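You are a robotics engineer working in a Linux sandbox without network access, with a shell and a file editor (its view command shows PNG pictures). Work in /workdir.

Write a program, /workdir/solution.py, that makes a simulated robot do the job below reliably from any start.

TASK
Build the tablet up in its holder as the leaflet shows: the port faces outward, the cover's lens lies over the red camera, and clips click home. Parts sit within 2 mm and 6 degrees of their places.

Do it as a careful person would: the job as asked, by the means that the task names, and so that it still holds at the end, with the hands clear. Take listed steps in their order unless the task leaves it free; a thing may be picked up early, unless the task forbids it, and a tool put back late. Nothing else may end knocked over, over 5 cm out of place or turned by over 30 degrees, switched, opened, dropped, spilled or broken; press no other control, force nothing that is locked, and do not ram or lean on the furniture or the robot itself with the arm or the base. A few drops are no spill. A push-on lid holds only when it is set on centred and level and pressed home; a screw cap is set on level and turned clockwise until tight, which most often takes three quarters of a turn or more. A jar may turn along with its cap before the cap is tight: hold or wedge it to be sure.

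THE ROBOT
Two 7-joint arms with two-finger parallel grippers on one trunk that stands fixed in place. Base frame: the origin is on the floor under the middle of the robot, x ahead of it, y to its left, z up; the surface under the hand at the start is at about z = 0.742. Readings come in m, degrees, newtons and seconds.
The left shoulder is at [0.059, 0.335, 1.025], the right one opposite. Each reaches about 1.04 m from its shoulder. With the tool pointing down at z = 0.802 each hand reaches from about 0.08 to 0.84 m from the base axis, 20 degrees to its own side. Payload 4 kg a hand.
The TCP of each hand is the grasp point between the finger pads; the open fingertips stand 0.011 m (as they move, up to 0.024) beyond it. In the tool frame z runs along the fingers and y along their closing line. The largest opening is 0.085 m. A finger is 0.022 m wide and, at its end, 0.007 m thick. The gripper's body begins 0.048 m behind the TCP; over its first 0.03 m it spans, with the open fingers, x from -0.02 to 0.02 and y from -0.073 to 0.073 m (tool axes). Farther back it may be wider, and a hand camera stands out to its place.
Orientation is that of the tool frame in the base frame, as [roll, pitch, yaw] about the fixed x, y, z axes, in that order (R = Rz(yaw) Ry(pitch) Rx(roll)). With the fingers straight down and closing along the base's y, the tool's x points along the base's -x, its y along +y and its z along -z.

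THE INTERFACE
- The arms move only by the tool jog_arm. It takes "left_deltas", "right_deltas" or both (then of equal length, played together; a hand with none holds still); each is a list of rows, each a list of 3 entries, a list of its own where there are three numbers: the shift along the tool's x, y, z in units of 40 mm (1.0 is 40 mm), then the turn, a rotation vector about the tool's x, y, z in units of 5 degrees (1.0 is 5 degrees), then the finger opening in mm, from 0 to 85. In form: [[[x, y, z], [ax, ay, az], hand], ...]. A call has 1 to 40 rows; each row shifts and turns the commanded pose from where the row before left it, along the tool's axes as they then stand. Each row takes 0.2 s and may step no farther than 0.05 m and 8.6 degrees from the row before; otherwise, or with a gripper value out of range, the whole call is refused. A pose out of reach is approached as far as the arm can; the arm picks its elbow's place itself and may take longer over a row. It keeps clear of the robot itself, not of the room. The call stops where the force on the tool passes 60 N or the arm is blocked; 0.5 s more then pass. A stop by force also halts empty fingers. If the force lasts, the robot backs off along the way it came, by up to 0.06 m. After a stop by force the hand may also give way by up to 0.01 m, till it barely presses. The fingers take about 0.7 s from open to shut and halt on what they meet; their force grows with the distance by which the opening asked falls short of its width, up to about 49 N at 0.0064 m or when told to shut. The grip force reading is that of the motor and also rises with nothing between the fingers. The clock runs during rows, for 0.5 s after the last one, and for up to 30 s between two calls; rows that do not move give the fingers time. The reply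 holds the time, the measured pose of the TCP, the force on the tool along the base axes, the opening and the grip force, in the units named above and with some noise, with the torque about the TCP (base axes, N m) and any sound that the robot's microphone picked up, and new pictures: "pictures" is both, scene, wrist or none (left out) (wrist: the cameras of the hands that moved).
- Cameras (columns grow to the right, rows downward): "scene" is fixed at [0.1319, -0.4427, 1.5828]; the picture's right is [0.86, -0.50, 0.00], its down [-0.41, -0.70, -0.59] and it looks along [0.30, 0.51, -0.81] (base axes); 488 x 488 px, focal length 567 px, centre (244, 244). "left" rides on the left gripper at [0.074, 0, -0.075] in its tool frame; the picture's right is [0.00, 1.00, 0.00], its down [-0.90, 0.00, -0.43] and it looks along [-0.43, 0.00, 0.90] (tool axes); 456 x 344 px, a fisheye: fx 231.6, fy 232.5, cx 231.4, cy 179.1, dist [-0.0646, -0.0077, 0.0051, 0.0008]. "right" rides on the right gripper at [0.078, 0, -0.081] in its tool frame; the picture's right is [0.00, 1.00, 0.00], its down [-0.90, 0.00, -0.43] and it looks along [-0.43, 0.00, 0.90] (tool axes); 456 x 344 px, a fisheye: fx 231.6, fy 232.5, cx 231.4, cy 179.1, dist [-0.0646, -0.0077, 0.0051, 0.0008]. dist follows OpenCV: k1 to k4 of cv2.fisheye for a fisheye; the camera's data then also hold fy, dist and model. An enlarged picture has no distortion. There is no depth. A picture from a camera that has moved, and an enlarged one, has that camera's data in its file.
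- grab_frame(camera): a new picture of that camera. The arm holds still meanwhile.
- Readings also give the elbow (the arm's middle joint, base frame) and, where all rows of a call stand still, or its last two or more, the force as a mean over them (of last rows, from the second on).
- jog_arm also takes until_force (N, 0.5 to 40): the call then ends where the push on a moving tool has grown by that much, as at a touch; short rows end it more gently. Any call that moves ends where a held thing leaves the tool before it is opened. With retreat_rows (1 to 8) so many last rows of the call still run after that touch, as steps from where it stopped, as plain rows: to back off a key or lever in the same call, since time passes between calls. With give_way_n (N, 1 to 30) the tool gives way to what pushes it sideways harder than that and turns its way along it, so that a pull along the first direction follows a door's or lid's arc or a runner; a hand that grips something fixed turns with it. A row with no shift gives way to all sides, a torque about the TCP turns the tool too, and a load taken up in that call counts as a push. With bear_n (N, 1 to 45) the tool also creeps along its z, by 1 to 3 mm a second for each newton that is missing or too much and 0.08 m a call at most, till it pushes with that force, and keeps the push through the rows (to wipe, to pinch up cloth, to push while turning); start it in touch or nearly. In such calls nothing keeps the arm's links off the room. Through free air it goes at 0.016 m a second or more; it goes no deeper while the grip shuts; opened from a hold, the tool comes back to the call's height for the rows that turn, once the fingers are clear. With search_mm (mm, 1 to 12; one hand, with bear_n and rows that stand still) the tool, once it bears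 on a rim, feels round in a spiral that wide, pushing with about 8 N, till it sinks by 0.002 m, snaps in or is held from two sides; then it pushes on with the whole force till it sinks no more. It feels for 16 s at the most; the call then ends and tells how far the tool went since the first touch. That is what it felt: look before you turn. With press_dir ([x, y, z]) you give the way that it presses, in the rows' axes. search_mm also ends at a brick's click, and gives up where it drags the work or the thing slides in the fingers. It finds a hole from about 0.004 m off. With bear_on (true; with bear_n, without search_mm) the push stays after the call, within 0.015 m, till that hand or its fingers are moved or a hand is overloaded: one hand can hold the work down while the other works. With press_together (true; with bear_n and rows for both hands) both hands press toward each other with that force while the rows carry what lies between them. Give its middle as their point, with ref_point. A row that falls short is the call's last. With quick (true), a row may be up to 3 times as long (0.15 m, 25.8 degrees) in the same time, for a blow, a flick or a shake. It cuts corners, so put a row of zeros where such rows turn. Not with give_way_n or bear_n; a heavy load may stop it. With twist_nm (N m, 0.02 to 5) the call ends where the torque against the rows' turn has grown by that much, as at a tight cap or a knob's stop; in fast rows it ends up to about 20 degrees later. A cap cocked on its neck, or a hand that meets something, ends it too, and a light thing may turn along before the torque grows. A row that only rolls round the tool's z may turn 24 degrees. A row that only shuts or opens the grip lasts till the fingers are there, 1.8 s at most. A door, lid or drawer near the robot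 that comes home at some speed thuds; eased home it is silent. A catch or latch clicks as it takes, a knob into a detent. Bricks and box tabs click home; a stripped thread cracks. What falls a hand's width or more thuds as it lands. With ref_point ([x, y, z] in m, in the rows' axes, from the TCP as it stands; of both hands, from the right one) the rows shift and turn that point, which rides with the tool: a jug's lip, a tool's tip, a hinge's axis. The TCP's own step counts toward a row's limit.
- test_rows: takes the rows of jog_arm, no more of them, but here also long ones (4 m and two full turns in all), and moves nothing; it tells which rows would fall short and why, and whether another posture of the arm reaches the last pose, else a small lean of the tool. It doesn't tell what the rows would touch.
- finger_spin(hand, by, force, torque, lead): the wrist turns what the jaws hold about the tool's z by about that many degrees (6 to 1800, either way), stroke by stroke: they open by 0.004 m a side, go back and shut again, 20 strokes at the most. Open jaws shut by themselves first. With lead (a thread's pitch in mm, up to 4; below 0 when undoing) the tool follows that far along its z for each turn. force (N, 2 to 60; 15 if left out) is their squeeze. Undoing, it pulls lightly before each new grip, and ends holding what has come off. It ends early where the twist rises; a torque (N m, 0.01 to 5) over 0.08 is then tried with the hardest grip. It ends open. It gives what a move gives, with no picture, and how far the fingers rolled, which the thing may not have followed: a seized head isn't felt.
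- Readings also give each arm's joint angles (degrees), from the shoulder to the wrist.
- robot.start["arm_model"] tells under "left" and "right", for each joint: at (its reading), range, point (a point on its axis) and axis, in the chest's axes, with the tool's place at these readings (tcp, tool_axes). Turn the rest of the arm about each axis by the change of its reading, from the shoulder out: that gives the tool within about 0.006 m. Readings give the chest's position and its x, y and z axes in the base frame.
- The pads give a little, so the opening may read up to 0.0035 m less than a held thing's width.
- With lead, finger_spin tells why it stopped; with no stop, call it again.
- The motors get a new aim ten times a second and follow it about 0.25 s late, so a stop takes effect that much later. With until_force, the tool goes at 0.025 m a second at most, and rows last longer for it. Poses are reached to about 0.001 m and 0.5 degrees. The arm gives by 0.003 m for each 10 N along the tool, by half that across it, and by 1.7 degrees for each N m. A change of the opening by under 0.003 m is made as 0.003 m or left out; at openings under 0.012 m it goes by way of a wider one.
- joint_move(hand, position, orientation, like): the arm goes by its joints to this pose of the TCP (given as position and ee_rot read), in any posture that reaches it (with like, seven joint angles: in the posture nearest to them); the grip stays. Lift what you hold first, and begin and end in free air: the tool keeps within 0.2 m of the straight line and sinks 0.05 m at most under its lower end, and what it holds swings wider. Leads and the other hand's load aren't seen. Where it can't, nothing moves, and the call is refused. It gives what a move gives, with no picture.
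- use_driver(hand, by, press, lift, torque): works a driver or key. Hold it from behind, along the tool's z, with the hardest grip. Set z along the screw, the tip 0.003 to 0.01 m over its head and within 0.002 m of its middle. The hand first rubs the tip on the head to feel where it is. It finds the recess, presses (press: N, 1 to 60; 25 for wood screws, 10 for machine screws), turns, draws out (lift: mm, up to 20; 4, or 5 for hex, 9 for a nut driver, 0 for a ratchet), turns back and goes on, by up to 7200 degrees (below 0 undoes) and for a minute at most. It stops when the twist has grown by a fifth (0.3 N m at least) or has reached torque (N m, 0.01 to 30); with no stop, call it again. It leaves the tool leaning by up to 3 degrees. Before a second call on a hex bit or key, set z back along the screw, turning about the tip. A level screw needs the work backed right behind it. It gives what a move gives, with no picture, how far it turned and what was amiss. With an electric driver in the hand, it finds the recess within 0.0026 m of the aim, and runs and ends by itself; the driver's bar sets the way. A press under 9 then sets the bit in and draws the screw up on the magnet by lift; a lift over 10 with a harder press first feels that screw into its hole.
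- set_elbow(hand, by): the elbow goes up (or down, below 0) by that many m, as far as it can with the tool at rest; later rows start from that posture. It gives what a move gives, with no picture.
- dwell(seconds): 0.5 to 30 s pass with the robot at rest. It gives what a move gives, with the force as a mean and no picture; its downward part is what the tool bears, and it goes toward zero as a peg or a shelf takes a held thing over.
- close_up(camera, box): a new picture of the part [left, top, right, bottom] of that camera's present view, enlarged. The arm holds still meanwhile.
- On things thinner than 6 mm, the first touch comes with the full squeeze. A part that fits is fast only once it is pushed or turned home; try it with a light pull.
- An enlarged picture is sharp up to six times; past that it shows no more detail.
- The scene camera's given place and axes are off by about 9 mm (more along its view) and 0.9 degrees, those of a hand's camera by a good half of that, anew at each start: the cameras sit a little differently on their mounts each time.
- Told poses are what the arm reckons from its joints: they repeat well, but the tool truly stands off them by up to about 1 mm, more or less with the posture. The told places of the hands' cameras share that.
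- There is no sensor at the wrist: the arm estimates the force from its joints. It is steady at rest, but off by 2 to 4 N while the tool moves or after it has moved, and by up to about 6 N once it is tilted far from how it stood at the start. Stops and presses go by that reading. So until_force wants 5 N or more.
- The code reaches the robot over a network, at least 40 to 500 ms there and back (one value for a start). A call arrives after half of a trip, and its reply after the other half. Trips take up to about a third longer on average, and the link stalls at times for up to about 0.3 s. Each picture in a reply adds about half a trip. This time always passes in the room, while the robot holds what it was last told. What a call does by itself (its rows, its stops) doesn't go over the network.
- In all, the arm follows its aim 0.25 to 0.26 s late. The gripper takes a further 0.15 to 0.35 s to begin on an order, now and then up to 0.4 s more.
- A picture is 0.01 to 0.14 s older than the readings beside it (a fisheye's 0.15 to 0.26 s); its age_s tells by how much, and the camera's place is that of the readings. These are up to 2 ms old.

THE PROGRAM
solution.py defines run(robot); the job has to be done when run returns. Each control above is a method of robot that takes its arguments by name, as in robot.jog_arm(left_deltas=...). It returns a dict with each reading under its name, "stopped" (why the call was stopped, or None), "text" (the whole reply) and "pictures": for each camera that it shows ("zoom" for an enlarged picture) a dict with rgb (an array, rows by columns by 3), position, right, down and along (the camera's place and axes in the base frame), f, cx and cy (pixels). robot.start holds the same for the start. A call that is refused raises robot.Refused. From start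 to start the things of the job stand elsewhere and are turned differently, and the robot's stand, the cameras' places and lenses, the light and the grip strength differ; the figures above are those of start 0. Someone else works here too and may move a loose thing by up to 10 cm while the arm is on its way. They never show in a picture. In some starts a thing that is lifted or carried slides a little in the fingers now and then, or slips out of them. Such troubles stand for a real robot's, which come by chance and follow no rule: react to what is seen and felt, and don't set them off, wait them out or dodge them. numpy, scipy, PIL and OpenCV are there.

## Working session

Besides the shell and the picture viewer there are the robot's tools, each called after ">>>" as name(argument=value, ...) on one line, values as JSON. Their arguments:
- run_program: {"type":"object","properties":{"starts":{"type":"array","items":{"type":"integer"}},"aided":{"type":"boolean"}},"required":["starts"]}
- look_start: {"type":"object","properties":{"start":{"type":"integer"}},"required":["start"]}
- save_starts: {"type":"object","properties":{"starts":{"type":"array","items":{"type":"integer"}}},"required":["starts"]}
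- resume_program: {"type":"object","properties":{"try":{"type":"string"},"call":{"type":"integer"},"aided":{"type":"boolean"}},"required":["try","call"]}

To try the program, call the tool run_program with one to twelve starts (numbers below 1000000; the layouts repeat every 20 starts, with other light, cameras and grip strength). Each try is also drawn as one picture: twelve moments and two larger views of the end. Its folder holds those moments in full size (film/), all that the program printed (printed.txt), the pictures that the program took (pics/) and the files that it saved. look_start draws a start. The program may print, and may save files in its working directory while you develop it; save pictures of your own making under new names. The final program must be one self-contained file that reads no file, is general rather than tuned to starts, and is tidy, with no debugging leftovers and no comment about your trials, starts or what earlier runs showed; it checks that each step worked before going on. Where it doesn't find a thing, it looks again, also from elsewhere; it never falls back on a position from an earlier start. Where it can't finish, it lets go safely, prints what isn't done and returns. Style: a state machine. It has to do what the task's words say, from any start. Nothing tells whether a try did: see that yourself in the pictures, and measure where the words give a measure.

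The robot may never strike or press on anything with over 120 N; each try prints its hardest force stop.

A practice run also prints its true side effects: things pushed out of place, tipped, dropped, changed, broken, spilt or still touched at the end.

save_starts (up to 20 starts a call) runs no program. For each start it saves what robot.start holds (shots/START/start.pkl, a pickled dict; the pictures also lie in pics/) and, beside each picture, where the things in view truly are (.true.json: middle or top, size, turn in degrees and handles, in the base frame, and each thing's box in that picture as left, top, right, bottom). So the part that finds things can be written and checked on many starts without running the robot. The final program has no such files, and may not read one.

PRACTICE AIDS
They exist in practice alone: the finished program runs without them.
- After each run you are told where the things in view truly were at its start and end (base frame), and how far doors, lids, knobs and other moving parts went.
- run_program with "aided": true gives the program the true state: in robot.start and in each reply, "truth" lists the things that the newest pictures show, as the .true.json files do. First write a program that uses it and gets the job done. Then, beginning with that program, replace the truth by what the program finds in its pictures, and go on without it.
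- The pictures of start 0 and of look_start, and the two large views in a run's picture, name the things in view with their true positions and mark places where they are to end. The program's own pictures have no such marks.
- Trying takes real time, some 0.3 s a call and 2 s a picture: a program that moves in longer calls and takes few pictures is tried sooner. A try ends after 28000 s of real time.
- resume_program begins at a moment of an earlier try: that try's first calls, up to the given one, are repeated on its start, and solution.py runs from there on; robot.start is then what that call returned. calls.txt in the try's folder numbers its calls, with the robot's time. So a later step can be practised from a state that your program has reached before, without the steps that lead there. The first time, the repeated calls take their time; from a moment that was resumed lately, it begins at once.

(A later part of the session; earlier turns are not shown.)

```bash
cd /workdir; cat src/d_arm.py src/e_setup.py src/f_grips.py
```

```text
# ---------------------------------------------------------------------- arms

TABLE_Z = 742.0
FLOOR_RISE = 11.8         # of the frame's floor over the mat
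CRUISE = 850.0
LEAFLET_GAP, LEAFLET_LEAN = 150.0, 0.3
FOLDED, STRETCHED = 262.0, 724.0      # the wrist's least and greatest distance from the shoulder
FINGER_HALF, FINGER_THICK = 11.0, 7.5
HOME_JOINTS = [-35, 5, 0, 101, 0, 74, 160]
FLIP = np.diag([-1.0, 1.0, -1.0, 1.0])
HULL = np.array([(x, side * y, z) for side in (-1, 1) for x, y, z in
                 ((12, 35, -22), (-12, 35, -22), (22, 62, 48), (-22, 62, 48), (-105, 22, 70), (50, 30, 130))])


class Setback(Exception):
    """A step did not go as planned."""


class Shortfall(Setback):
    """An arm did not get where it was sent."""


def tip_depth(opening):
    """How far the fingertips stand below the TCP at this opening."""
    return np.sqrt(57.5 ** 2 - (opening / 2 - 5.6) ** 2) - 33.35


def fingers(opening):
    """What the gripper hides from its camera."""
    low = -tip_depth(opening)
    links = [(23, 7.9, low), (23, 16, low + 16), (26, 26, low + 34), (30, 40, low + 50)]
    return Model([Solid('finger', 0, side * (opening + thick - 0.4) / 2, width, thick, bottom, 70, trust=0)
                  for side in (-1, 1) for width, thick, bottom in links]
                 + [Solid('finger', 0, 0, 42, 146, 54, 70, trust=0)])


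def pads(narrow, wide, margin=0.3):
    """Points of the hand's frame that the undersides of the fingers sweep between two openings."""
    outside = wide / 2 + FINGER_THICK + margin
    across = np.r_[np.linspace(narrow / 2 + 0.3, outside, 11), outside + 4, outside + 8]
    rise = np.r_[np.zeros(11), 8, 14] - tip_depth(narrow)
    return np.array([(x, side * y, z) for x in np.linspace(-1, 1, 23) * (FINGER_HALF + margin)
                     for side in (-1, 1) for y, z in zip(across, rise)])


def headroom(scene, at, points):
    """How far the scene rises above these points of a frame, at the most."""
    points = apply(at, points)
    return (highest(scene, points) - points[:, 2]).max()


class Arm:
    """One arm. Its hand frame lies in the TCP with z up the wrist and the camera on the -x side."""

    def __init__(self, robot, side):
        self.robot, self.side = robot, side
        self.sign = 1 if side == 'left' else -1
        self.shoulder = np.array([59.0, 335.0 * self.sign, 1025.0])
        self.opening, self.clicked, self.missed = 85.0, False, []
        self.read(robot.start)
        self.aim = self.at        # the commanded pose, which the rows step on from
        self.wide = Picture(robot.start['pictures'][side])
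        self.camera = inverse(self.at) @ self.wide.told
        self.mount, self.gain, self.tablet = np.eye(4), 1.0, None

    def read(self, reply):
        turn = Rotation.from_euler('xyz', reply[self.side + '_ee_rot'], degrees=True).as_matrix()
        self.at = frame(turn, 1000 * np.asarray(reply[self.side + '_position'])) @ FLIP
        self.width = 1000 * reply[self.side + '_gripper_width']
        self.squeeze = reply[self.side + '_gripper_force']
        self.clicked |= any(sound in str(reply.get('heard')) for sound in ('snap', 'click'))
        self.reply = reply

    def holds(self, width):
        return self.squeeze > 6 and -3.5 < self.width - width < 2

    def wrist(self, at):
        """Where the wrist is from the shoulder with the hand there."""
        return apply(at, (0, 0, 310)) - self.shoulder

    def bearing(self, at):
        x, y, _ = self.wrist(at)
        return np.degrees(np.arctan2(y, x))

    def wind(self, at):
        """How far the wrist is wound from its stop, in degrees."""
        return (self.sign * (yaw_of(at) - self.bearing(at)) + 25) % 360 - 25

    def reaches(self, at):
        across = self.sign * at[1, 3] + 0.9 * (at[0, 3] - 250) + 20
        return FOLDED < np.linalg.norm(self.wrist(at)) < STRETCHED and across > 0 and 3 < self.wind(at) < 325

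    def doubt(self, at):
        """How often the arm has fallen short of poses like that one."""
        return sum(apart(at, goal) < 50 and np.linalg.norm(untwist(inverse(goal) @ at)[3:]) < 20 for goal in self.missed)

    def exposure(self, at):
        """How far the hand there reaches into the room where the leaflets may stand."""
        if self.tablet is None:
            return 0.0
        x, _, z = apply(at, HULL).T
        return max(0.0, (x - LEAFLET_LEAN * (z - TABLE_Z)).max() - self.tablet[0, 3] - LEAFLET_GAP)

    def nearest(self, at):
        """That pose, drawn towards the middle of the arm's range till it is reached."""
        way = np.array([420.0, 250.0 * self.sign]) - at[:2, 3]
        tries = (pose(*(way * share)) @ at for share in np.linspace(0, 1, 41))
        return next((p for p in tries if self.reaches(p)), None)

    def route(self, start, goal, step):
        """Poses from one to the other, turning the way round that the wrist allows."""
        turn = self.sign * (self.wind(goal) - self.wind(start)) + wrap(self.bearing(goal) - self.bearing(start))
        leans = [untwist(inverse(levelled(p)) @ p) for p in (start, goal)]
        shift = goal[:3, 3] - start[:3, 3]
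        angle = np.hypot(turn, np.linalg.norm(leans[1] - leans[0]))
        count = int(max(np.linalg.norm(shift) / step, angle / 8)) + 1
        return [pose(*(start[:3, 3] + k * shift), yaw_of(start) + k * turn) @ twist(leans[0] + k * (leans[1] - leans[0]))
                for k in np.arange(1, count + 1) / count]

    def move(self, *goals, opening=None, step=40.0, rest=0, **options):
        """Goes through the goals and rests for so many rows; gives the reason of a stop, or None."""
        self.opening = self.opening if opening is None else float(np.clip(opening, 0, 85))
        poses = [self.aim]
        for goal in goals:
            poses += self.route(poses[-1], goal, step)
        poses += poses[-1:] * rest
        steps = [untwist(FLIP @ inverse(a) @ b @ FLIP) for a, b in zip(poses, poses[1:])]
        rows = [[(s[:3] / 40).tolist(), (s[3:] / 5).tolist(), self.opening] for s in steps]
        for first in range(0, len(rows), 40):
            self.read(self.robot.jog_arm(**{self.side + '_deltas': rows[first:first + 40]}, **options))
            if self.reply['stopped']:
                break
        stopped, self.aim = self.reply['stopped'], poses[-1]
        if stopped or 'bear_n' in options:
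            self.aim = lifted(self.aim, self.at[2, 3] - self.aim[2, 3])
        if self.miss(self.aim) > (1.5 if stopped else 20):
            self.aim = self.at
        return stopped

    def rise(self, height, step=20.0):
        """Goes straight up till the TCP is at least that high."""
        for _ in range(2):
            if self.at[2, 3] < height - 2:
                self.move(lifted(self.aim, height - self.aim[2, 3]), step=step)

    def detour(self, start, goal):
        """Poses between two that keep the hand clear of the leaflets and the wrist clear of the shoulder."""
        route = self.route(start, goal, 40)
        if max(map(self.exposure, route)) > max(self.exposure(start), self.exposure(goal)) + 1:
            return [pose(min(0.0, self.tablet[0, 3] + 50 - at[0, 3])) @ at for at in (start, goal)]
        closest = min(route, key=lambda at: np.linalg.norm(self.wrist(at)))
        wrist = self.wrist(closest)
        lack = FOLDED - np.linalg.norm(wrist)
        return [pose(*(wrist[:2] * (1.3 * lack + 20) / np.linalg.norm(wrist[:2]))) @ closest] if lack > 0 else []

    def travel(self, goal, height, opening=None):
        """Rises to that height, goes over the goal and down to it."""
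        if goal is None:
            raise Setback(f'the {self.side} arm does not reach that far')
        legs = []
        if apart(self.aim, goal) > 25 or abs(self.wind(goal) - self.wind(self.aim)) > 20:
            legs = [lifted(at, max(0.0, height - at[2, 3])) for at in (self.aim, goal)]
            legs[1:1] = self.detour(*legs)
        stopped = self.move(*legs, goal, opening=opening, rest=3)
        if not stopped and self.miss(goal) > 2:
            self.aim = self.at
            stopped = self.move(*legs[-1:] * (apart(self.at, goal) > 25), goal, rest=3)
        if stopped and 'left the tool' in stopped:
            raise Setback('it slipped out of the fingers')
        if stopped or self.miss(goal) > 4:
            self.aim = self.at
            self.missed.append(goal)
            raise Shortfall(f'the {self.side} arm did not get there ({stopped or "out of reach"})')
        self.aim = goal @ twist(0.3 * untwist(inverse(goal) @ self.at))

    def miss(self, goal):
        error = untwist(inverse(goal) @ self.at)
        return np.linalg.norm(error * (1, 1, 1, 0.5, 0.5, 0.5))

    def look(self, point, half):
        """An enlarged picture that shows `half` mm to each side of the point."""
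        camera = self.at @ self.camera @ self.mount
        rows, columns = self.wide.image.shape[:2]
        reach = int(np.clip(half * self.wide.data['f'] / np.linalg.norm(point - camera[:3, 3]), 36, rows / 2))
        u, v = np.clip(self.wide.project(point, camera), reach, (columns - reach, rows - reach)).astype(int).tolist()
        reply = self.robot.close_up(camera=self.side, box=[u - reach, v - reach, u + reach, v + reach])
        picture = Picture(reply['pictures']['zoom'], self.mount, self.gain)
        picture.hand = picture.told @ inverse(self.camera)
        picture.blockers = [(fingers(self.width), picture.hand)]
        return picture

    def viewpoint(self, point, distance, yaw, slant=0.0, lean=0.0, aside=0.0):
        """The hand's pose from which its camera sees the point at a slant from the vertical."""
        hand = pose(yaw=yaw) @ twist((0, 0, 0, 0, lean, 0))
        eye = point + apply(pose(yaw=yaw), (-distance * np.sin(np.radians(slant)), aside,
                                            distance * np.cos(np.radians(slant))))
        return pose(*(eye - apply(hand, (self.camera @ self.mount)[:3, 3]))) @ hand

    def overlook(self, point, distance, yaw):
        """A pose in reach for looking down on the point, turned near to yaw and clear of the leaflets."""
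        views = [(0.004 * abs(turn) + 0.03 * slant, self.viewpoint(point, distance, yaw + turn, slant))
                 for turn in range(-180, 180, 15) for slant in (4, 15, 27, 38)]
        views = [(cost + 0.1 * self.exposure(at) + self.doubt(at), at) for cost, at in views if self.reaches(at)]
        return min(views, key=lambda view: view[0])[1] if views else None

    def feel(self, goal):
        """Creeps down towards the goal; gives the height of the TCP where it rests on something, or None."""
        if not self.move(goal, step=1.0, until_force=6) and self.at[2, 3] < goal[2, 3] + 2.5:
            return None
        self.move(lifted(self.aim, self.at[2, 3] - self.aim[2, 3] - 1.5))
        return self.at[2, 3]

    def sink(self, goal):
        """Goes to a goal nearby, and sees to it that the hand does not end above it."""
        self.move(goal)
        for _ in range(2):
            if self.at[2, 3] > goal[2, 3] + 0.3:
                self.move(lifted(self.aim, goal[2, 3] - self.at[2, 3]))

    def park(self, unwind=False):
        """Goes up and to its own side, into the posture from which the whole table is reached."""
        home = pose(350, 500 * self.sign, 1050, 50 * self.sign)
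        if self.miss(home) > 10:
            self.rise(900, 40)
            self.move(home)
        if unwind or self.miss(home) > 10 or abs(self.reply[self.side + '_joint angles'][-1] - HOME_JOINTS[-1]) > 60:
            angles = Rotation.from_matrix((home @ FLIP)[:3, :3]).as_euler('xyz', degrees=True)
            self.read(self.robot.joint_move(hand=self.side, position=(home[:3, 3] / 1000).tolist(),
                                            orientation=angles.tolist(), like=HOME_JOINTS))
            self.aim = self.at


# --------------------------------------------------------------- calibration

CALIBRATION_VIEWS = [(240, 0, 12, 0, 0), (200, 0, 10, 0, 60), (200, 0, 10, 0, -60), (240, 0, 32, -20, 0),
                     (210, 90, 8, 0, 0), (170, 180, 10, 0, 0), (300, 180, 8, 0, 0)]


def spot_tablet(arm):
    """The tablet's rough frame, from high views."""
    for x, y in ((540, 0), (540, 150), (540, -150), (380, 0)):
        middle = pose(x, y, TABLE_Z + FLOOR_RISE)
        arm.travel(arm.nearest(arm.viewpoint(middle[:3, 3], 380, 0, 12)), CRUISE, opening=85)
        picture = arm.look(middle[:3, 3], 230)
        _, rough = Plan(picture, middle, 250, 0.35).search(TABLET, range(0, 360, 4))[0]
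        at, support = settle_on_tablet(picture, rough, range(-30, 31, 6), (-3, -1.5, 0, 1.5, 3))
        if support > 0.45:
            return pose(*at[:2, 3], middle[2, 3], yaw_of(at))
    raise Setback('the tablet was not found')


def settle_on_tablet(picture, guess, depths, yaws):
    """Where the tablet seems to be in a picture whose camera is only roughly known."""
    found = [Plan(picture, along_ray(picture, guess, depth), (135, 95), 0.6).search(TABLET, yaws)[0]
             for depth in depths]
    return fit([picture], TABLET, max(found, key=lambda f: f[0])[1], (5, 5, 5, 1, 1, 2), reaches=WIDE)


def calibrate(arm, guess):
    """Finds how the camera sits on the hand, and where this arm reckons the tablet to be."""
    views, unknowns, arm.tablet = [], np.zeros(10), guess

    def solve(height, doubt):
        def residuals(x):
            tablet = guess @ pose(*x[6:])
            seen = [v.residuals(tablet, reach, v.picture.told @ twist(x[:6])) for v in views]
            return np.concatenate([*seen, x[:6] / (8, 8, 15, 1, 1, 1), [(tablet[2, 3] - height) / doubt]])

        for reach in (30, 3, 0.6):
            unknowns[:] = least_squares(residuals, unknowns).x
        arm.mount, arm.tablet = twist(unknowns[:6]), guess @ pose(*unknowns[6:])

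    for distance, yaw, slant, lean, aside in CALIBRATION_VIEWS:
        middle = arm.tablet[:3, 3]
        arm.travel(arm.nearest(arm.viewpoint(middle, distance, yaw * arm.sign, slant, lean, aside)), CRUISE, opening=85)
        picture = arm.look(middle, 120)
        depths = (-5, 0, 5) if views else range(-30, 31, 6)
        at, support = settle_on_tablet(picture, arm.tablet, depths, (-1.5, 0, 1.5))
        if support > 0.5:
            views.append(Edges(picture, TABLET, at))
            views[-1].find(at, 0.6)
            solve(guess[2, 3], 3)
            floor = picture.sample(picture.project(apply(at, lattice(np.arange(-50, 51, 5), np.arange(-45, 15, 5)))))
            arm.gain = arm.gain * (np.array(COLOURS['floor']) / np.median(floor, (0, 1))) ** (1 / len(views))
    if len(views) < 4:
        raise Setback(f'the {arm.side} camera could not be calibrated')
    bay = min((arm.tablet @ pose(x, -25) for x in (-33, 33)), key=lambda p: -arm.sign * p[1, 3])
    above = pose(*bay[:2, 3], bay[2, 3] + tip_depth(0) + 10)
    arm.travel(above, CRUISE, opening=0)
    height = arm.feel(lifted(above, -25))
    arm.rise(CRUISE)
    if height is None:
        raise Setback('the floor of the frame was not felt')
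    solve(height - tip_depth(0), 0.05)


# --------------------------------------------------------------------- grips

SPREAD = 5.5              # the fingers come down this much wider than the part
CHAMFER = 1.5             # of the fingertips
PITCH = 25.0              # a hand that leans so far takes a thin plate with the corners of its fingertips


def release(width):
    """The opening that lets go of a part."""
    return max(width + 3.5, 13.0)


class Bench:
    """A map of the table with a cell for each millimetre: 0 is bare mat, 1 is taken or unseen."""

    def __init__(self):
        self.busy = np.ones((1600, 1100), np.float32)
        self.mat = None

    def cells(self, points):
        x, y = np.clip(np.round(points[..., :2]) + (0, 800), 0, (1099, 1599)).astype(int).reshape(-1, 2).T
        return y, x

    def note(self, picture, middle, half):
        plan = Plan(picture, pose(*np.round(middle[:2]), TABLE_Z + 3), half, 1.0)
        if self.mat is None:
            self.mat = np.median(plan.image[plan.seen], 0)
        busy = (np.linalg.norm(plan.edges, axis=2) ** 2 + 1 - likeness(plan.image, self.mat)) / 2
        grid = apply(plan.base, lattice(*(np.arange(-n, n + 1) for n in plan.counts)))
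        self.busy[self.cells(grid[plan.seen])] = busy[plan.seen]

    def clear(self, model, at):
        self.busy[self.cells(apply(at, model.footprint(4, 0.6)))] = 0

    def clutter(self, points):
        return float(self.busy[self.cells(points)].mean())


@dataclass
class Grip:
    """A way of taking a part from where it lies."""

    arm: Arm
    source: np.ndarray        # the part's frame, of those that its symmetry allows
    hand: np.ndarray          # where the hand closes
    width: float
    room: float               # between the fingertips and the ground
    bite: float               # how far the flats of the pads overlap the part
    direct: bool              # whether the part can go into its place as held
    cost: float = 0.0

    def covers(self, points):
        """The share of the points that lie under the open fingertips."""
        x, y, _ = abs(apply(inverse(self.hand), points)).T
        return np.mean((x < FINGER_HALF + 2) & (y < self.width / 2 + 12) & (y > self.width / 2))


def clearance_needed(part, built, held, width, margin=0.3):
    """How high over its place the part still is when the fingers that hold it meet something."""
    return headroom([(built, np.eye(4))], part.slot @ inverse(held), pads(width, release(width), margin))


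def hand_poses(part, at, pitch):
    """Ways of setting the fingertips beside the part, level with its underside."""
    model = part.model
    for axis, flip, step, turn in itertools.product([k for k in (0, 1) if part.widths[k]], (0, 180), range(-3, 4),
                                                    range(0, 360, max(45, model.period))):
        source = at @ pose(yaw=turn)
        spot = source @ pose(yaw=90 - 90 * axis + flip) @ pose(step * np.clip(model.size[1 - axis] / 12, 2.5, 9))
        rims = apply(spot, [(0, side * part.widths[axis] / 2, part.rim) for side in (-1, 1)])
        width, base = np.linalg.norm(rims[0, :2] - rims[1, :2]), rims[:, 2].min() - part.rim
        hand = (pose(*rims[:, :2].mean(0), base, yaw_of(spot)) @ twist((2 if pitch else 0, 0, 0, 0, pitch, 0))
                @ pose(-FINGER_HALF if pitch else 0, 0, tip_depth(width)))
        yield source, hand, width, base, abs(step)


def grips_at_pitch(part, at, arms, built, pitch):
    tablet = arms[0].tablet
    mat = tablet[2, 3] - FLOOR_RISE
    lowest = apply(at, part.model.corners)[:, 2].min()
    surface = lowest if lowest < mat + 2.2 else mat
    chamfer = CHAMFER * (np.cos(np.radians(pitch)) - np.sin(np.radians(pitch)))

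    def in_reach(arm, hand):
        return arm.reaches(hand) and arm.reaches(lifted(hand, 50))

    for source, hand, width, base, offset in hand_poses(part, at, pitch):
        able = [arm for arm in arms if in_reach(arm, hand)]
        if not able:
            continue
        ground = max(surface - base, headroom([(built, tablet)], hand, pads(width, width + SPREAD, 0.8)))
        deepest = max(part.lowest, ground + (0 if part.thin and pitch else 0.4))
        options = [(False, deepest, 3.0)]
        for margin, penalty in ((2.2, 0.0), (1.0, 1.0)):
            needed = clearance_needed(part, built, inverse(hand) @ source, width, margin)
            options.append((True, max(deepest, needed - max(part.drop, part.clip) + 0.5), penalty))
        for arm, (direct, rise, penalty) in itertools.product(able, options):
            closing, bite = lifted(hand, rise), part.rim - rise - chamfer
            stops = [closing] + [arm.tablet @ part.slot @ inverse(source) @ closing] * direct
            if bite > 0 and in_reach(arm, stops[-1]):
                shallow = 8 * (1.2 - bite) if part.thin else 4 * (0.9 - bite)
                cost = (penalty + max(0.0, shallow) - min(bite, 2.5) + 0.15 * offset + 0.02 * width
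                        + (0.02 if part.thin else 0.08) * pitch + 0.05 * sum(map(arm.exposure, stops)) + 2 * sum(map(arm.doubt, stops))
                        + np.mean([arm.wind(stop) + apart(stop, pose(*arm.shoulder)) for stop in stops]) / 500)
                yield Grip(arm, source, closing, width, rise - ground, bite, direct, cost)


def possible_grips(part, at, arms, built):
    """The grips that the known surroundings and the arms' reach allow; the hand leans only where it has to."""
    for pitches in ((0, PITCH),) if part.thin else ((0,), (PITCH / 2, PITCH)):
        grips = [grip for pitch in pitches for grip in grips_at_pitch(part, at, arms, built, pitch)]
        if grips:
            break
    return grips
```

```bash
cd /workdir; cat src/g_job.py
```

```text
# ------------------------------------------------------------------- the job

SURVEY_TILES = [[(365, 100), (615, 100), (615, 300), (365, 300)],
                [(340, 30), (590, 70), (640, 230), (590, 400), (340, 400), (340, 220)]]
HOVER = 26.0              # over a grip, for the last look
HARDEST_PUSH = 51.0       # N
GIVE = 0.3                # of the arm, mm for each N
SLACK = 2.0               # a dragging finger goes so far before the part follows
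MAX_SETBACKS = 12         # for each part
MAX_SURVEYS = 3           # for each part


class State(Enum):
    SET_UP = auto()
    CHOOSE = auto()
    SURVEY = auto()
    FIND = auto()
    APPROACH = auto()
    PICK = auto()
    CARRY = auto()
    SEAT = auto()
    SET_ASIDE = auto()
    NUDGE = auto()
    CHECK = auto()
    PRESS = auto()
    INSPECT = auto()
    RECOVER = auto()
    RELOCATE = auto()
    FINISH = auto()
    DONE = auto()


class Job:
    """The state machine: each state is the method of that name, which returns the next state."""

    def __init__(self, robot):
        self.arms = [Arm(robot, 'left'), Arm(robot, 'right')]
        self.bench, self.views, self.known_leads = Bench(), [], {}
        self.done, self.built = [], assembly([])
        self.shaken, self.inspections = [], 0      # `shaken` are parts that have left their places again
        self.begin(PARTS[0])

    def begin(self, part):
        self.part = part
        self.at, self.picture = None, None      # where the part was last seen, and in what
        self.grip, self.held = None, None       # `held` is the part's frame in the hand's
        self.leads, self.failed_grips = [], []
        self.setbacks, self.surveys, self.detours = 0, 0, 0
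        self.sunk, self.pressed, self.cramped, self.tablet_lost = False, False, False, False
        self.listen()

    def step(self, state):
        return getattr(self, state.name.lower())()

    def after_setback(self, state, reason):
        print(f'{self.part.name}, {state.name.lower()}: {reason}')
        self.setbacks += 1
        self.cramped = isinstance(reason, Shortfall)
        if state is State.FINISH:
            return State.DONE
        if self.setbacks > MAX_SETBACKS + 2:
            return State.FINISH
        return State.RECOVER if self.views else State.SET_UP

    # What the states share.

    @property
    def mat_level(self):
        return self.arm.tablet[2, 3] - FLOOR_RISE

    @property
    def scene(self):
        return [(self.built, self.arm.tablet)]

    @property
    def clicked(self):
        return any(arm.clicked for arm in self.arms)

    def listen(self):
        """Forgets the clicks that were heard so far."""
        for arm in self.arms:
            arm.clicked = False

    def use(self, arm):
        """Gets the other arm out of the way."""
        for other in self.arms:
            if other is not arm:
                other.park()
        self.arm = arm
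        return arm

    def middle(self, at):
        return apply(at, (0, 0, self.part.model.face / 2))

    def resting(self, at):
        """That frame, level and let down on to the mat or the tablet."""
        under = highest(self.scene, apply(at, self.part.model.footprint(0, 4)))
        return pose(*at[:2, 3], np.median(np.maximum(under, self.mat_level)), yaw_of(at))

    def best_grip(self, at, arms):
        def cost(grip):
            points = apply(grip.hand, pads(grip.width + 5, grip.width + 3))
            clutter = self.bench.clutter(points) if self.part.lowest < 0 else 0
            return (grip.cost + 6 * clutter + 0.2 * (grip.arm is not self.arm) + 3 * self.detours * (not grip.direct)
                    + sum(5 * failed.covers(points) - min(grip.bite, 3) for failed in self.failed_grips))

        return min(possible_grips(self.part, at, arms, self.built), key=cost, default=None)

    def gather_leads(self, views):
        """Places in these pictures that look like the part, the likeliest first."""
        model, found, leads = self.part.model, [], []
        for picture, middle, half in views:
            found += scan(picture, model, middle, half + model.radius / 2, count=3)
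        taken = [self.arm.tablet @ part.slot for part in self.done if part.model is model]
        anywhere = self.at is not None or self.surveys > 0
        for score, at in sorted(found, key=lambda f: -f[0]):
            off_tablet = highest(self.scene, at[None, :3, 3])[0] < self.mat_level
            if score > 0.07 and (anywhere or off_tablet) and all(apart(at, other) > 8 for other in leads + taken):
                leads.append(at)
        return [self.resting(at) for at in leads]

    def examine(self, lead, yaw, leniency=0.0):
        """Looks down on a place; tells whether the part is there, and notes just where."""
        model, arm = self.part.model, self.arm
        half, middle = model.radius + 16, self.middle(lead)
        arm.travel(arm.overlook(middle, max(165, 2.1 * half), yaw), CRUISE, opening=85)
        self.picture = picture = arm.look(middle, half)
        self.bench.note(picture, middle, half)
        rises = (0, 6) if model.radius > 30 else (0,)
        found = [scan(picture, model, along_ray(picture, lead, rise)[:3, 3], half, finer=1.5)[0] for rise in rises]
        score, at = pinpoint(picture, model, max(found, key=lambda f: f[0])[1], (-3, 0, 3) if rises[1:] else rises)
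        at, support = fit_freely([picture], model, at, self.scene)
        taken = any(apart(at, arm.tablet @ part.slot) < 4 for part in self.done if part.model is model)
        if score < 0.22 or support < self.part.proof - leniency or taken:
            return False
        self.at = at
        return True

    def tablet_in(self, picture, others):
        """The tablet's frame as that picture has it, so that the camera's errors cancel."""
        at, support = fit([picture], self.built, self.arm.tablet, (1, 1, 0.1, 0.05, 0.05, 0.2), others)
        self.tablet_lost = support < 0.3
        return self.arm.tablet if self.tablet_lost else at

    def socket_in(self, picture, tablet, others):
        """The part's place in that picture; one on a loose host goes by the host."""
        host = next((part for part in self.done if part.model is self.part.host), None)
        if host is not None:
            rest = assembly([part for part in self.done if part is not host])
            at, support = fit([picture], host.model, tablet @ host.slot, (0.8, 0.8, 0.1, 0.05, 0.05, 0.4),
                              [(rest, tablet), *others])
            if support > 0.5:
                tablet = at @ inverse(host.slot)
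        return tablet @ self.part.slot

    def follow_tablet(self, seen, share):
        """Moves both arms' notion of the tablet by that share towards where it was seen."""
        shift = inverse(self.arm.tablet) @ seen
        for arm in self.arms:
            arm.tablet = arm.tablet @ pose(*(share * shift[:2, 3]), 0, share * yaw_of(shift))

    def in_place(self, part, at, tablet):
        error = inverse(tablet @ part.slot) @ at
        return apart(error, pose()) < 1.6 and (part.model is MOTOR or abs(wrap(yaw_of(error), part.model.period)) < 4.5)

    def seated(self):
        """Whether the last look from above showed the part in its place."""
        if apart(self.at, self.arm.tablet @ self.part.slot) > 5:
            return False
        tablet = self.tablet_in(self.picture, [(self.part.model, self.at)])
        self.follow_tablet(tablet, 0.4)
        return self.in_place(self.part, self.at, tablet)

    def carry_height(self):
        """The height of the TCP that takes the held part just over everything, and higher off the mat."""
        tablet = self.arm.tablet
        clear = max(self.mat_level + COVER.height + 8, tablet[2, 3] + self.built.height + 8)
        if abs(self.arm.at[1, 3] - tablet[1, 3]) > 330:
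            clear += 25
        lowest = apply(self.arm.at @ self.held, self.part.model.corners)[:, 2].min()
        return self.arm.at[2, 3] + clear - lowest

    def still_held(self):
        if not self.arm.holds(self.grip.width):
            raise Setback('it slipped out of the fingers')

    def let_go(self, height=0.0):
        """Opens the fingers, with the TCP at least that high, and lifts them off."""
        arm = self.arm
        if arm.at[2, 3] < height - 0.3:
            arm.move(lifted(arm.aim, height - arm.aim[2, 3]))
        self.at, self.held = arm.at @ self.held, None
        arm.move(lifted(arm.aim, arm.at[2, 3] - arm.aim[2, 3]), opening=release(self.grip.width), rest=4)
        arm.rise(arm.at[2, 3] + 30, 10)

    def accept(self):
        self.done.append(self.part)
        self.built = assembly(self.done)
        return State.CHOOSE

    def touch(self, point, yaw):
        """Lets shut fingers, square to yaw, down on to a point; gives how far above it they rest, or None."""
        for arm in sorted(self.arms, key=lambda a: a is not self.arm):
            poses = [pose(*point[:2], point[2] + tip_depth(0), yaw + turn) for turn in range(0, 360, 90)]
            top = min(filter(arm.reaches, poses), key=lambda at: abs(arm.wind(at) - arm.wind(arm.at)), default=None)
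            if top is not None:
                self.use(arm).travel(lifted(top, 7), top[2, 3] + 25, opening=0)
                felt = arm.feel(lifted(top, -6))
                return None if felt is None else felt - top[2, 3]
        raise Setback('no arm reaches it')

    def open_ground(self, at):
        """A place nearby to which the part can slide, with as much room round it as may be."""
        model = self.part.model
        underside, around = apply(at, model.footprint(-0.5, 2)), model.footprint(13, 2)
        places = []
        for angle in range(0, 360, 45):
            for distance in range(4, 33, 4):
                shift = pose(*apply(pose(yaw=yaw_of(at) + angle), (distance, 0, 0)))
                if headroom(self.scene, shift, underside) > max(1.0, headroom(self.scene, np.eye(4), underside)):
                    break
                place = self.resting(shift @ at)
                ring = apply(place, around)
                crowded = np.mean(highest(self.scene, ring) > place[2, 3] + 0.5) + self.bench.clutter(ring)
                places.append((crowded + 0.002 * distance, shift @ levelled(at)))
        if not places:
            raise Setback('it is hemmed in')
        return min(places, key=lambda place: place[0])[1]

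    # The states.

    def set_up(self):
        guess = None
        self.arm.park()
        for arm in self.arms:
            self.use(arm)
            calibrate(arm, spot_tablet(arm) if guess is None else guess)
            guess = arm.tablet
        self.take_views(SURVEY_TILES[0], 8)
        return State.CHOOSE

    def take_views(self, tiles, yaw):
        views = []
        for arm in sorted(self.arms, key=lambda a: a is not self.arm):
            self.use(arm)
            for x, y in tiles:
                middle = np.array([x, y * arm.sign, self.mat_level])
                arm.travel(arm.nearest(arm.viewpoint(middle, 310, yaw * arm.sign, 8)), CRUISE, opening=85)
                views.append((arm.look(middle, 140), middle, 150))
                self.bench.note(*views[-1])
        self.views, self.known_leads = views, {}

    def choose(self):
        todo = [part for part in PARTS if part not in self.done]
        if not todo:
            return State.FINISH
        if todo[0].model is COVER and self.part is not todo[0] and self.inspections < 3:
            return State.INSPECT
        self.begin(todo[0])
        if self.part in self.shaken:
            self.at = self.arm.tablet @ self.part.slot
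            self.leads = [self.at]
            return State.FIND
        if self.part.model not in self.known_leads:
            self.known_leads[self.part.model] = self.gather_leads(self.views)[:3]
        self.leads = self.known_leads[self.part.model]
        return State.FIND

    def survey(self):
        """Looks over the whole table again, each time from other places."""
        self.surveys += 1
        if self.surveys > MAX_SURVEYS:
            print(f'{self.part.name}: not found')
            return State.FINISH
        self.take_views(SURVEY_TILES[self.surveys % 2], 8 + 25 * self.surveys)
        self.leads = self.known_leads[self.part.model] = self.gather_leads(self.views)[:5]
        return State.FIND

    def find(self):
        """Follows the leads; where the first one fails, it looks round it before going on."""
        looked_round = False
        while self.leads:
            lead = self.leads.pop(0)
            grip = self.best_grip(lead, self.arms)
            arm = self.use(grip.arm if grip else min(self.arms, key=lambda a: apart(lead, pose(*a.shoulder))))
            yaw = yaw_of(grip.hand) if grip else 45 * arm.sign
            if arm.overlook(self.middle(lead), 300, yaw) is None:
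                continue
            if self.examine(lead, yaw, leniency=0.04 * self.surveys):
                return State.PRESS if not self.pressed and self.seated() else State.APPROACH
            if not looked_round:
                looked_round, half = True, 110 + self.part.model.radius
                arm.travel(arm.overlook(lead[:3, 3], 300, yaw), CRUISE)
                view = arm.look(lead[:3, 3], half), lead[:3, 3], half
                self.leads[:0] = self.gather_leads([view])[:2]
        return State.SURVEY

    def approach(self):
        """Hovers over the grip; the view from there, with the one from above, gives height and tilt."""
        model, pictures = self.part.model, [self.picture]
        for _ in range(3):
            grip = self.best_grip(self.at, self.arms)
            if grip is None or len(self.failed_grips) > 2:
                return State.NUDGE
            if self.grip and len(pictures) > 1 and grip.arm is self.arm and self.arm.miss(lifted(grip.hand, HOVER)) < 12:
                break
            self.grip, arm = grip, self.use(grip.arm)
            arm.travel(lifted(grip.hand, HOVER), CRUISE - 30, opening=grip.width + SPREAD)
            pictures[1:] = [arm.look(self.middle(self.at), model.radius + 8)]
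            rays = [unit(picture.eye - self.at[:3, 3]) for picture in pictures]
            alike = rays[0] @ rays[1] > np.cos(np.radians(18)) and model.radius < 30
            at, support = fit_freely(pictures[1:] if alike else pictures, model, self.at, self.scene)
            if support < self.part.proof - 0.2:
                raise Setback('it is no longer where it was seen')
            corners = apply(at, model.corners)[:, 2]
            if corners.min() < self.mat_level - 4.5:
                raise Setback('the two views of it disagree')
            self.at = at if np.ptp(corners) > 2.2 + model.radius / 40 else levelled(at)
        self.grip = grip
        return State.PICK

    def pick(self):
        """Feels for the ground beside the part, closes at the planned height and lifts."""
        grip, arm = self.grip, self.use(self.grip.arm)
        self.failed_grips.append(grip)
        hand, source = grip.hand, grip.source
        if arm.miss(lifted(hand, HOVER)) > 1.5:
            arm.travel(lifted(hand, HOVER), CRUISE - 30, opening=grip.width + SPREAD)
        if arm.move(lifted(hand, HOVER - 2), lifted(hand, grip.bite + 4), step=5, until_force=8):
            raise Setback('a finger met something on the way down')
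        shorter = tip_depth(grip.width) - tip_depth(grip.width + SPREAD)
        felt = arm.feel(lifted(hand, -(grip.room + shorter + 6 if grip.room < 4.5 else 0)))
        if felt is not None:
            error = felt + shorter + grip.room - hand[2, 3]
            on_ground = apply(arm.at, pads(arm.width, arm.width))[:, 2].min() < self.mat_level + 0.8
            if error < (1.8 if on_ground else 1.2):
                hand, source = lifted(hand, error), lifted(source, error)
            elif error - grip.room < grip.bite - 0.5:
                hand = lifted(hand, max(0.0, error - grip.room + 0.3))
            else:
                raise Setback('a finger met something beside it')
        if self.part.thin and grip.room < 0.5:
            arm.move(lifted(hand, -1.5))
        else:
            arm.sink(hand)
        arm.move(opening=grip.width - (2 if self.part.thin else 5), rest=5)
        self.held = inverse(arm.at) @ source
        if not arm.holds(grip.width):
            self.let_go()
            raise Setback('the fingers did not close on it')
        arm.rise(self.carry_height(), 8)
        self.still_held()
        self.failed_grips.pop()
        self.pressed = False
        self.listen()
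        self.bench.clear(self.part.model, source)
        return State.CARRY if grip.direct else State.SET_ASIDE

    def carry(self):
        arm = self.arm
        hover = arm.tablet @ lifted(self.part.slot, 12) @ inverse(self.held)
        arm.travel(hover, self.carry_height())
        self.still_held()
        return State.SEAT

    def sight_held(self):
        """Measures how the part lies in the fingers, and gives its place from the same picture."""
        arm, model = self.arm, self.part.model
        picture = arm.look(self.middle(arm.at @ self.held), model.radius + 22)
        expected = picture.hand @ self.held
        at, support = fit([picture], model, expected, (1.5, 1.5, model.radius / 60, 0.7, 0.7, 2), self.scene)
        if support < 0.65:
            shift = pinpoint(picture, model, levelled(expected))[1] @ inverse(levelled(expected))
            slid, better = fit_freely([picture], model, shift @ expected, self.scene)
            if better > support + 0.15:
                at, support = slid, better
        if support < self.part.proof - 0.2:
            raise Setback('it does not lie right in the fingers')
        self.held = inverse(picture.hand) @ at
        return self.socket_in(picture, self.tablet_in(picture, [(model, at)]), [(model, at)])

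    def seat(self):
        """Lines the part up with its place and lowers it till it rests, or till the fingers do."""
        arm, part = self.arm, self.part
        for attempt in range(3):
            goal = self.sight_held() @ inverse(self.held)
            clear, near = (clearance_needed(part, self.built, self.held, self.grip.width, margin) + 0.5
                           for margin in (0.3, 2.0))
            rests = max(clear, part.clip)
            if rests > max(part.drop, part.clip) + 2.5 or not arm.reaches(goal):
                raise Setback('it cannot be set in as it is held')
            arm.move(lifted(goal, 9), lifted(goal, max(rests + 3, 7.5 * (part.model is BOARD))), step=3, rest=1)
            lowest = lifted(goal, clear if clear > part.clip + 1.5 else -6)
            if arm.feel(lowest) is None and arm.holds(self.grip.width):
                arm.sink(lifted(lowest, 0.3))
            self.still_held()
            gap = arm.at[2, 3] - goal[2, 3]
            on_fingers = abs(gap - near) < 1 and near < part.clip + 2.8 and part.clip
            if self.clicked or on_fingers or gap < rests + (0.9 if attempt < 2 else 4):
                self.sunk = self.clicked or gap < 1.1 and not part.clip
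                self.let_go(0.0 if self.clicked else goal[2, 3] + (near if on_fingers else clear))
                return State.CHECK
            arm.move(lifted(goal, max(9, gap + 4)), rest=3)
        raise Setback('it did not come to rest in its place')

    def set_aside(self):
        """Puts the part down on bare mat in reach of both arms, to take it anew."""
        arm, tablet = self.arm, self.arm.tablet
        part_at, area = arm.at @ self.held, self.part.model.footprint(14, 4)
        lowest = apply(part_at, self.part.model.corners)[:, 2].min()
        moves = [pose(x, y, self.mat_level, turn) @ pose(*-part_at[:2, 3], -lowest)
                 for x in np.arange(310, tablet[0, 3] + 1, 15) for y in range(-240, 241, 15)
                 for turn in range(0, 360, 45)]

        def cost(move):
            return (self.bench.clutter(apply(move @ part_at, area)) + abs(wrap(yaw_of(move))) / 30000
                    + apart(move @ part_at, pose(tablet[0, 3] - 140, tablet[1, 3] / 2)) / 4000)

        moves = [move for move in sorted(moves, key=cost) if arm.reaches(move @ arm.at)]
        handy = (move for move in moves[:24] if any(
            grip.direct for grip in possible_grips(self.part, self.resting(move @ part_at), self.arms, self.built)))
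        goal = next(handy, moves[0]) @ arm.at
        arm.travel(lifted(goal, 8), self.carry_height())
        self.still_held()
        arm.feel(lifted(goal, -8))
        self.let_go()
        self.leads.insert(0, self.resting(self.at))
        self.detours += 1
        return State.FIND if self.setbacks + self.detours <= MAX_SETBACKS else State.FINISH

    def nudge(self):
        """Slides a part that cannot be gripped by its top: into its place if that is close, else into the open."""
        part, start = self.part, levelled(self.at)
        error = inverse(start) @ self.arm.tablet @ part.slot
        turn = wrap(yaw_of(error), part.model.period)
        self.detours, self.failed_grips, self.pressed = self.detours + 1, [], False
        if apart(error, pose()) < 6 and abs(turn) < 10 and self.detours % 3:
            goal = start @ pose(*error[:2, 3] * (1 + SLACK / (apart(error, pose()) + 0.1)), 0, turn)
        else:
            goal = self.open_ground(self.at)
        if self.touch(apply(self.at, (0, 0, part.top)), yaw_of(start)) is None:
            raise Setback('it is not felt where it was seen')
        arm = self.arm
        arm.move(goal @ inverse(start) @ arm.aim, step=1.5, rest=3, bear_n=8)
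        arm.rise(arm.at[2, 3] + 30, 10)
        self.bench.clear(part.model, start)
        self.leads.insert(0, self.resting(goal))
        return State.FIND if self.setbacks + self.detours <= MAX_SETBACKS else State.FINISH

    def check(self):
        """Looks from above whether the part lies in its place; if not, it is taken again."""
        if not self.examine(self.arm.tablet @ self.part.slot, yaw_of(self.arm.at), leniency=0.15):
            raise Setback('it is not seen in its place')
        if not self.seated():
            raise Setback('it lies off its place')
        return self.accept() if self.sunk else State.PRESS

    def press(self):
        """Feels with shut fingers that the part lies flat; a clip is pushed till it clicks."""
        part = self.part
        top, yaw = apply(self.arm.tablet @ part.slot, (0, 0, part.top)), yaw_of(self.arm.tablet)
        self.pressed = True
        proud, arm = self.touch(top, yaw), self.arm
        home = part.clip / 2 if part.clip else 0.8
        if proud is not None and (part.clip or proud > home) and proud < part.clip + 3:
            for force in (15, 30, 45) if part.clip else (10,):
                if not self.clicked:
                    arm.move(rest=6, bear_n=force)
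            if part.clip and not self.clicked:
                arm.move(lifted(arm.aim, -HARDEST_PUSH * GIVE), step=0.6, rest=3)
            if not self.clicked:
                proud = self.touch(top, yaw)
        arm.rise(arm.at[2, 3] + 35)
        if proud is None or proud < -1.5:
            raise Setback('it is not felt in its place')
        if proud > home and not self.clicked:
            raise Setback('it did not go home')
        return self.accept()

    def inspect(self):
        """Before the cover hides them, sees that all parts are still in their places."""
        self.inspections += 1
        arm = self.use(min(self.arms, key=lambda a: apart(a.tablet, pose(*a.shoulder))))
        pictures = {}
        for x in (-70, 0, 70):
            middle = apply(arm.tablet, (x, 0, 0))
            arm.travel(arm.overlook(middle, 190, 45 * arm.sign), CRUISE, opening=85)
            picture = arm.look(middle, 85)
            pictures[x] = picture, self.tablet_in(picture, [])
        self.shaken = []
        for part in self.done:
            picture, tablet = pictures[min(pictures, key=lambda x: abs(x - part.place[0]))]
            rest = assembly([other for other in self.done if other is not part])
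            at, support = fit([picture], part.model, tablet @ part.slot, (1.5, 1.5, 0.1, 1, 1, 3), [(rest, tablet)])
            if support < 0.4 or not self.in_place(part, at, tablet):
                print(f'{part.name}: no longer seen in its place')
                self.shaken.append(part)
        self.done = [part for part in self.done if part not in self.shaken]
        self.built = assembly(self.done)
        self.begin(next(part for part in PARTS if part not in self.done))
        return State.CHOOSE

    def recover(self):
        """Gets the hand free and empty, and takes up the trail of the part again."""
        arm = self.arm
        if self.held is not None and not arm.holds(self.grip.width):
            self.at, self.held = arm.at @ self.held, None
        arm.rise(CRUISE - 30 if self.held is None else self.carry_height(), 8)
        if self.cramped:
            arm.park(unwind=True)
        if self.held is not None:
            return State.SET_ASIDE
        if self.at is not None:
            self.leads.insert(0, self.resting(self.at))
        if self.setbacks > MAX_SETBACKS:
            return State.FINISH
        return State.RELOCATE if self.tablet_lost or self.setbacks % 3 == 0 else State.FIND

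    def relocate(self):
        """Sees whether the tablet itself has moved."""
        self.tablet_lost = False
        arm = self.use(min(self.arms, key=lambda a: apart(a.tablet, pose(*a.shoulder))))
        middle = arm.tablet[:3, 3]
        arm.travel(arm.overlook(middle, 330, 45 * arm.sign), CRUISE, opening=85)
        picture = arm.look(middle, 220)
        _, rough = Plan(picture, arm.tablet, 220, 0.5).search(self.built, range(-30, 31, 2))[0]
        at, support = fit([picture], self.built, rough, (3, 3, 0.1, 0.05, 0.05, 2), reaches=WIDE)
        if support > 0.45 and (apart(at, arm.tablet) > 1.5 or abs(yaw_of(inverse(arm.tablet) @ at)) > 1):
            self.follow_tablet(at, 1.0)
        return State.FIND

    def finish(self):
        """Lets down whatever is still held and takes the hands away."""
        arm = self.arm
        if self.held is not None:
            arm.feel(lifted(arm.aim, self.mat_level - 8 - (arm.at @ self.held)[2, 3]))
            self.let_go()
        for arm in self.arms:
            arm.park()
        return State.DONE


def run(robot):
    job, state = Job(robot), State.SET_UP
    while state is not State.DONE:
        try:
            state = job.step(state)
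        except (Setback, robot.Refused) as reason:
            state = job.after_setback(state, reason)
    missing = [part.name for part in PARTS if part not in job.done]
    print('Not done: ' + ', '.join(missing) if missing else 'The tablet is built.')
```

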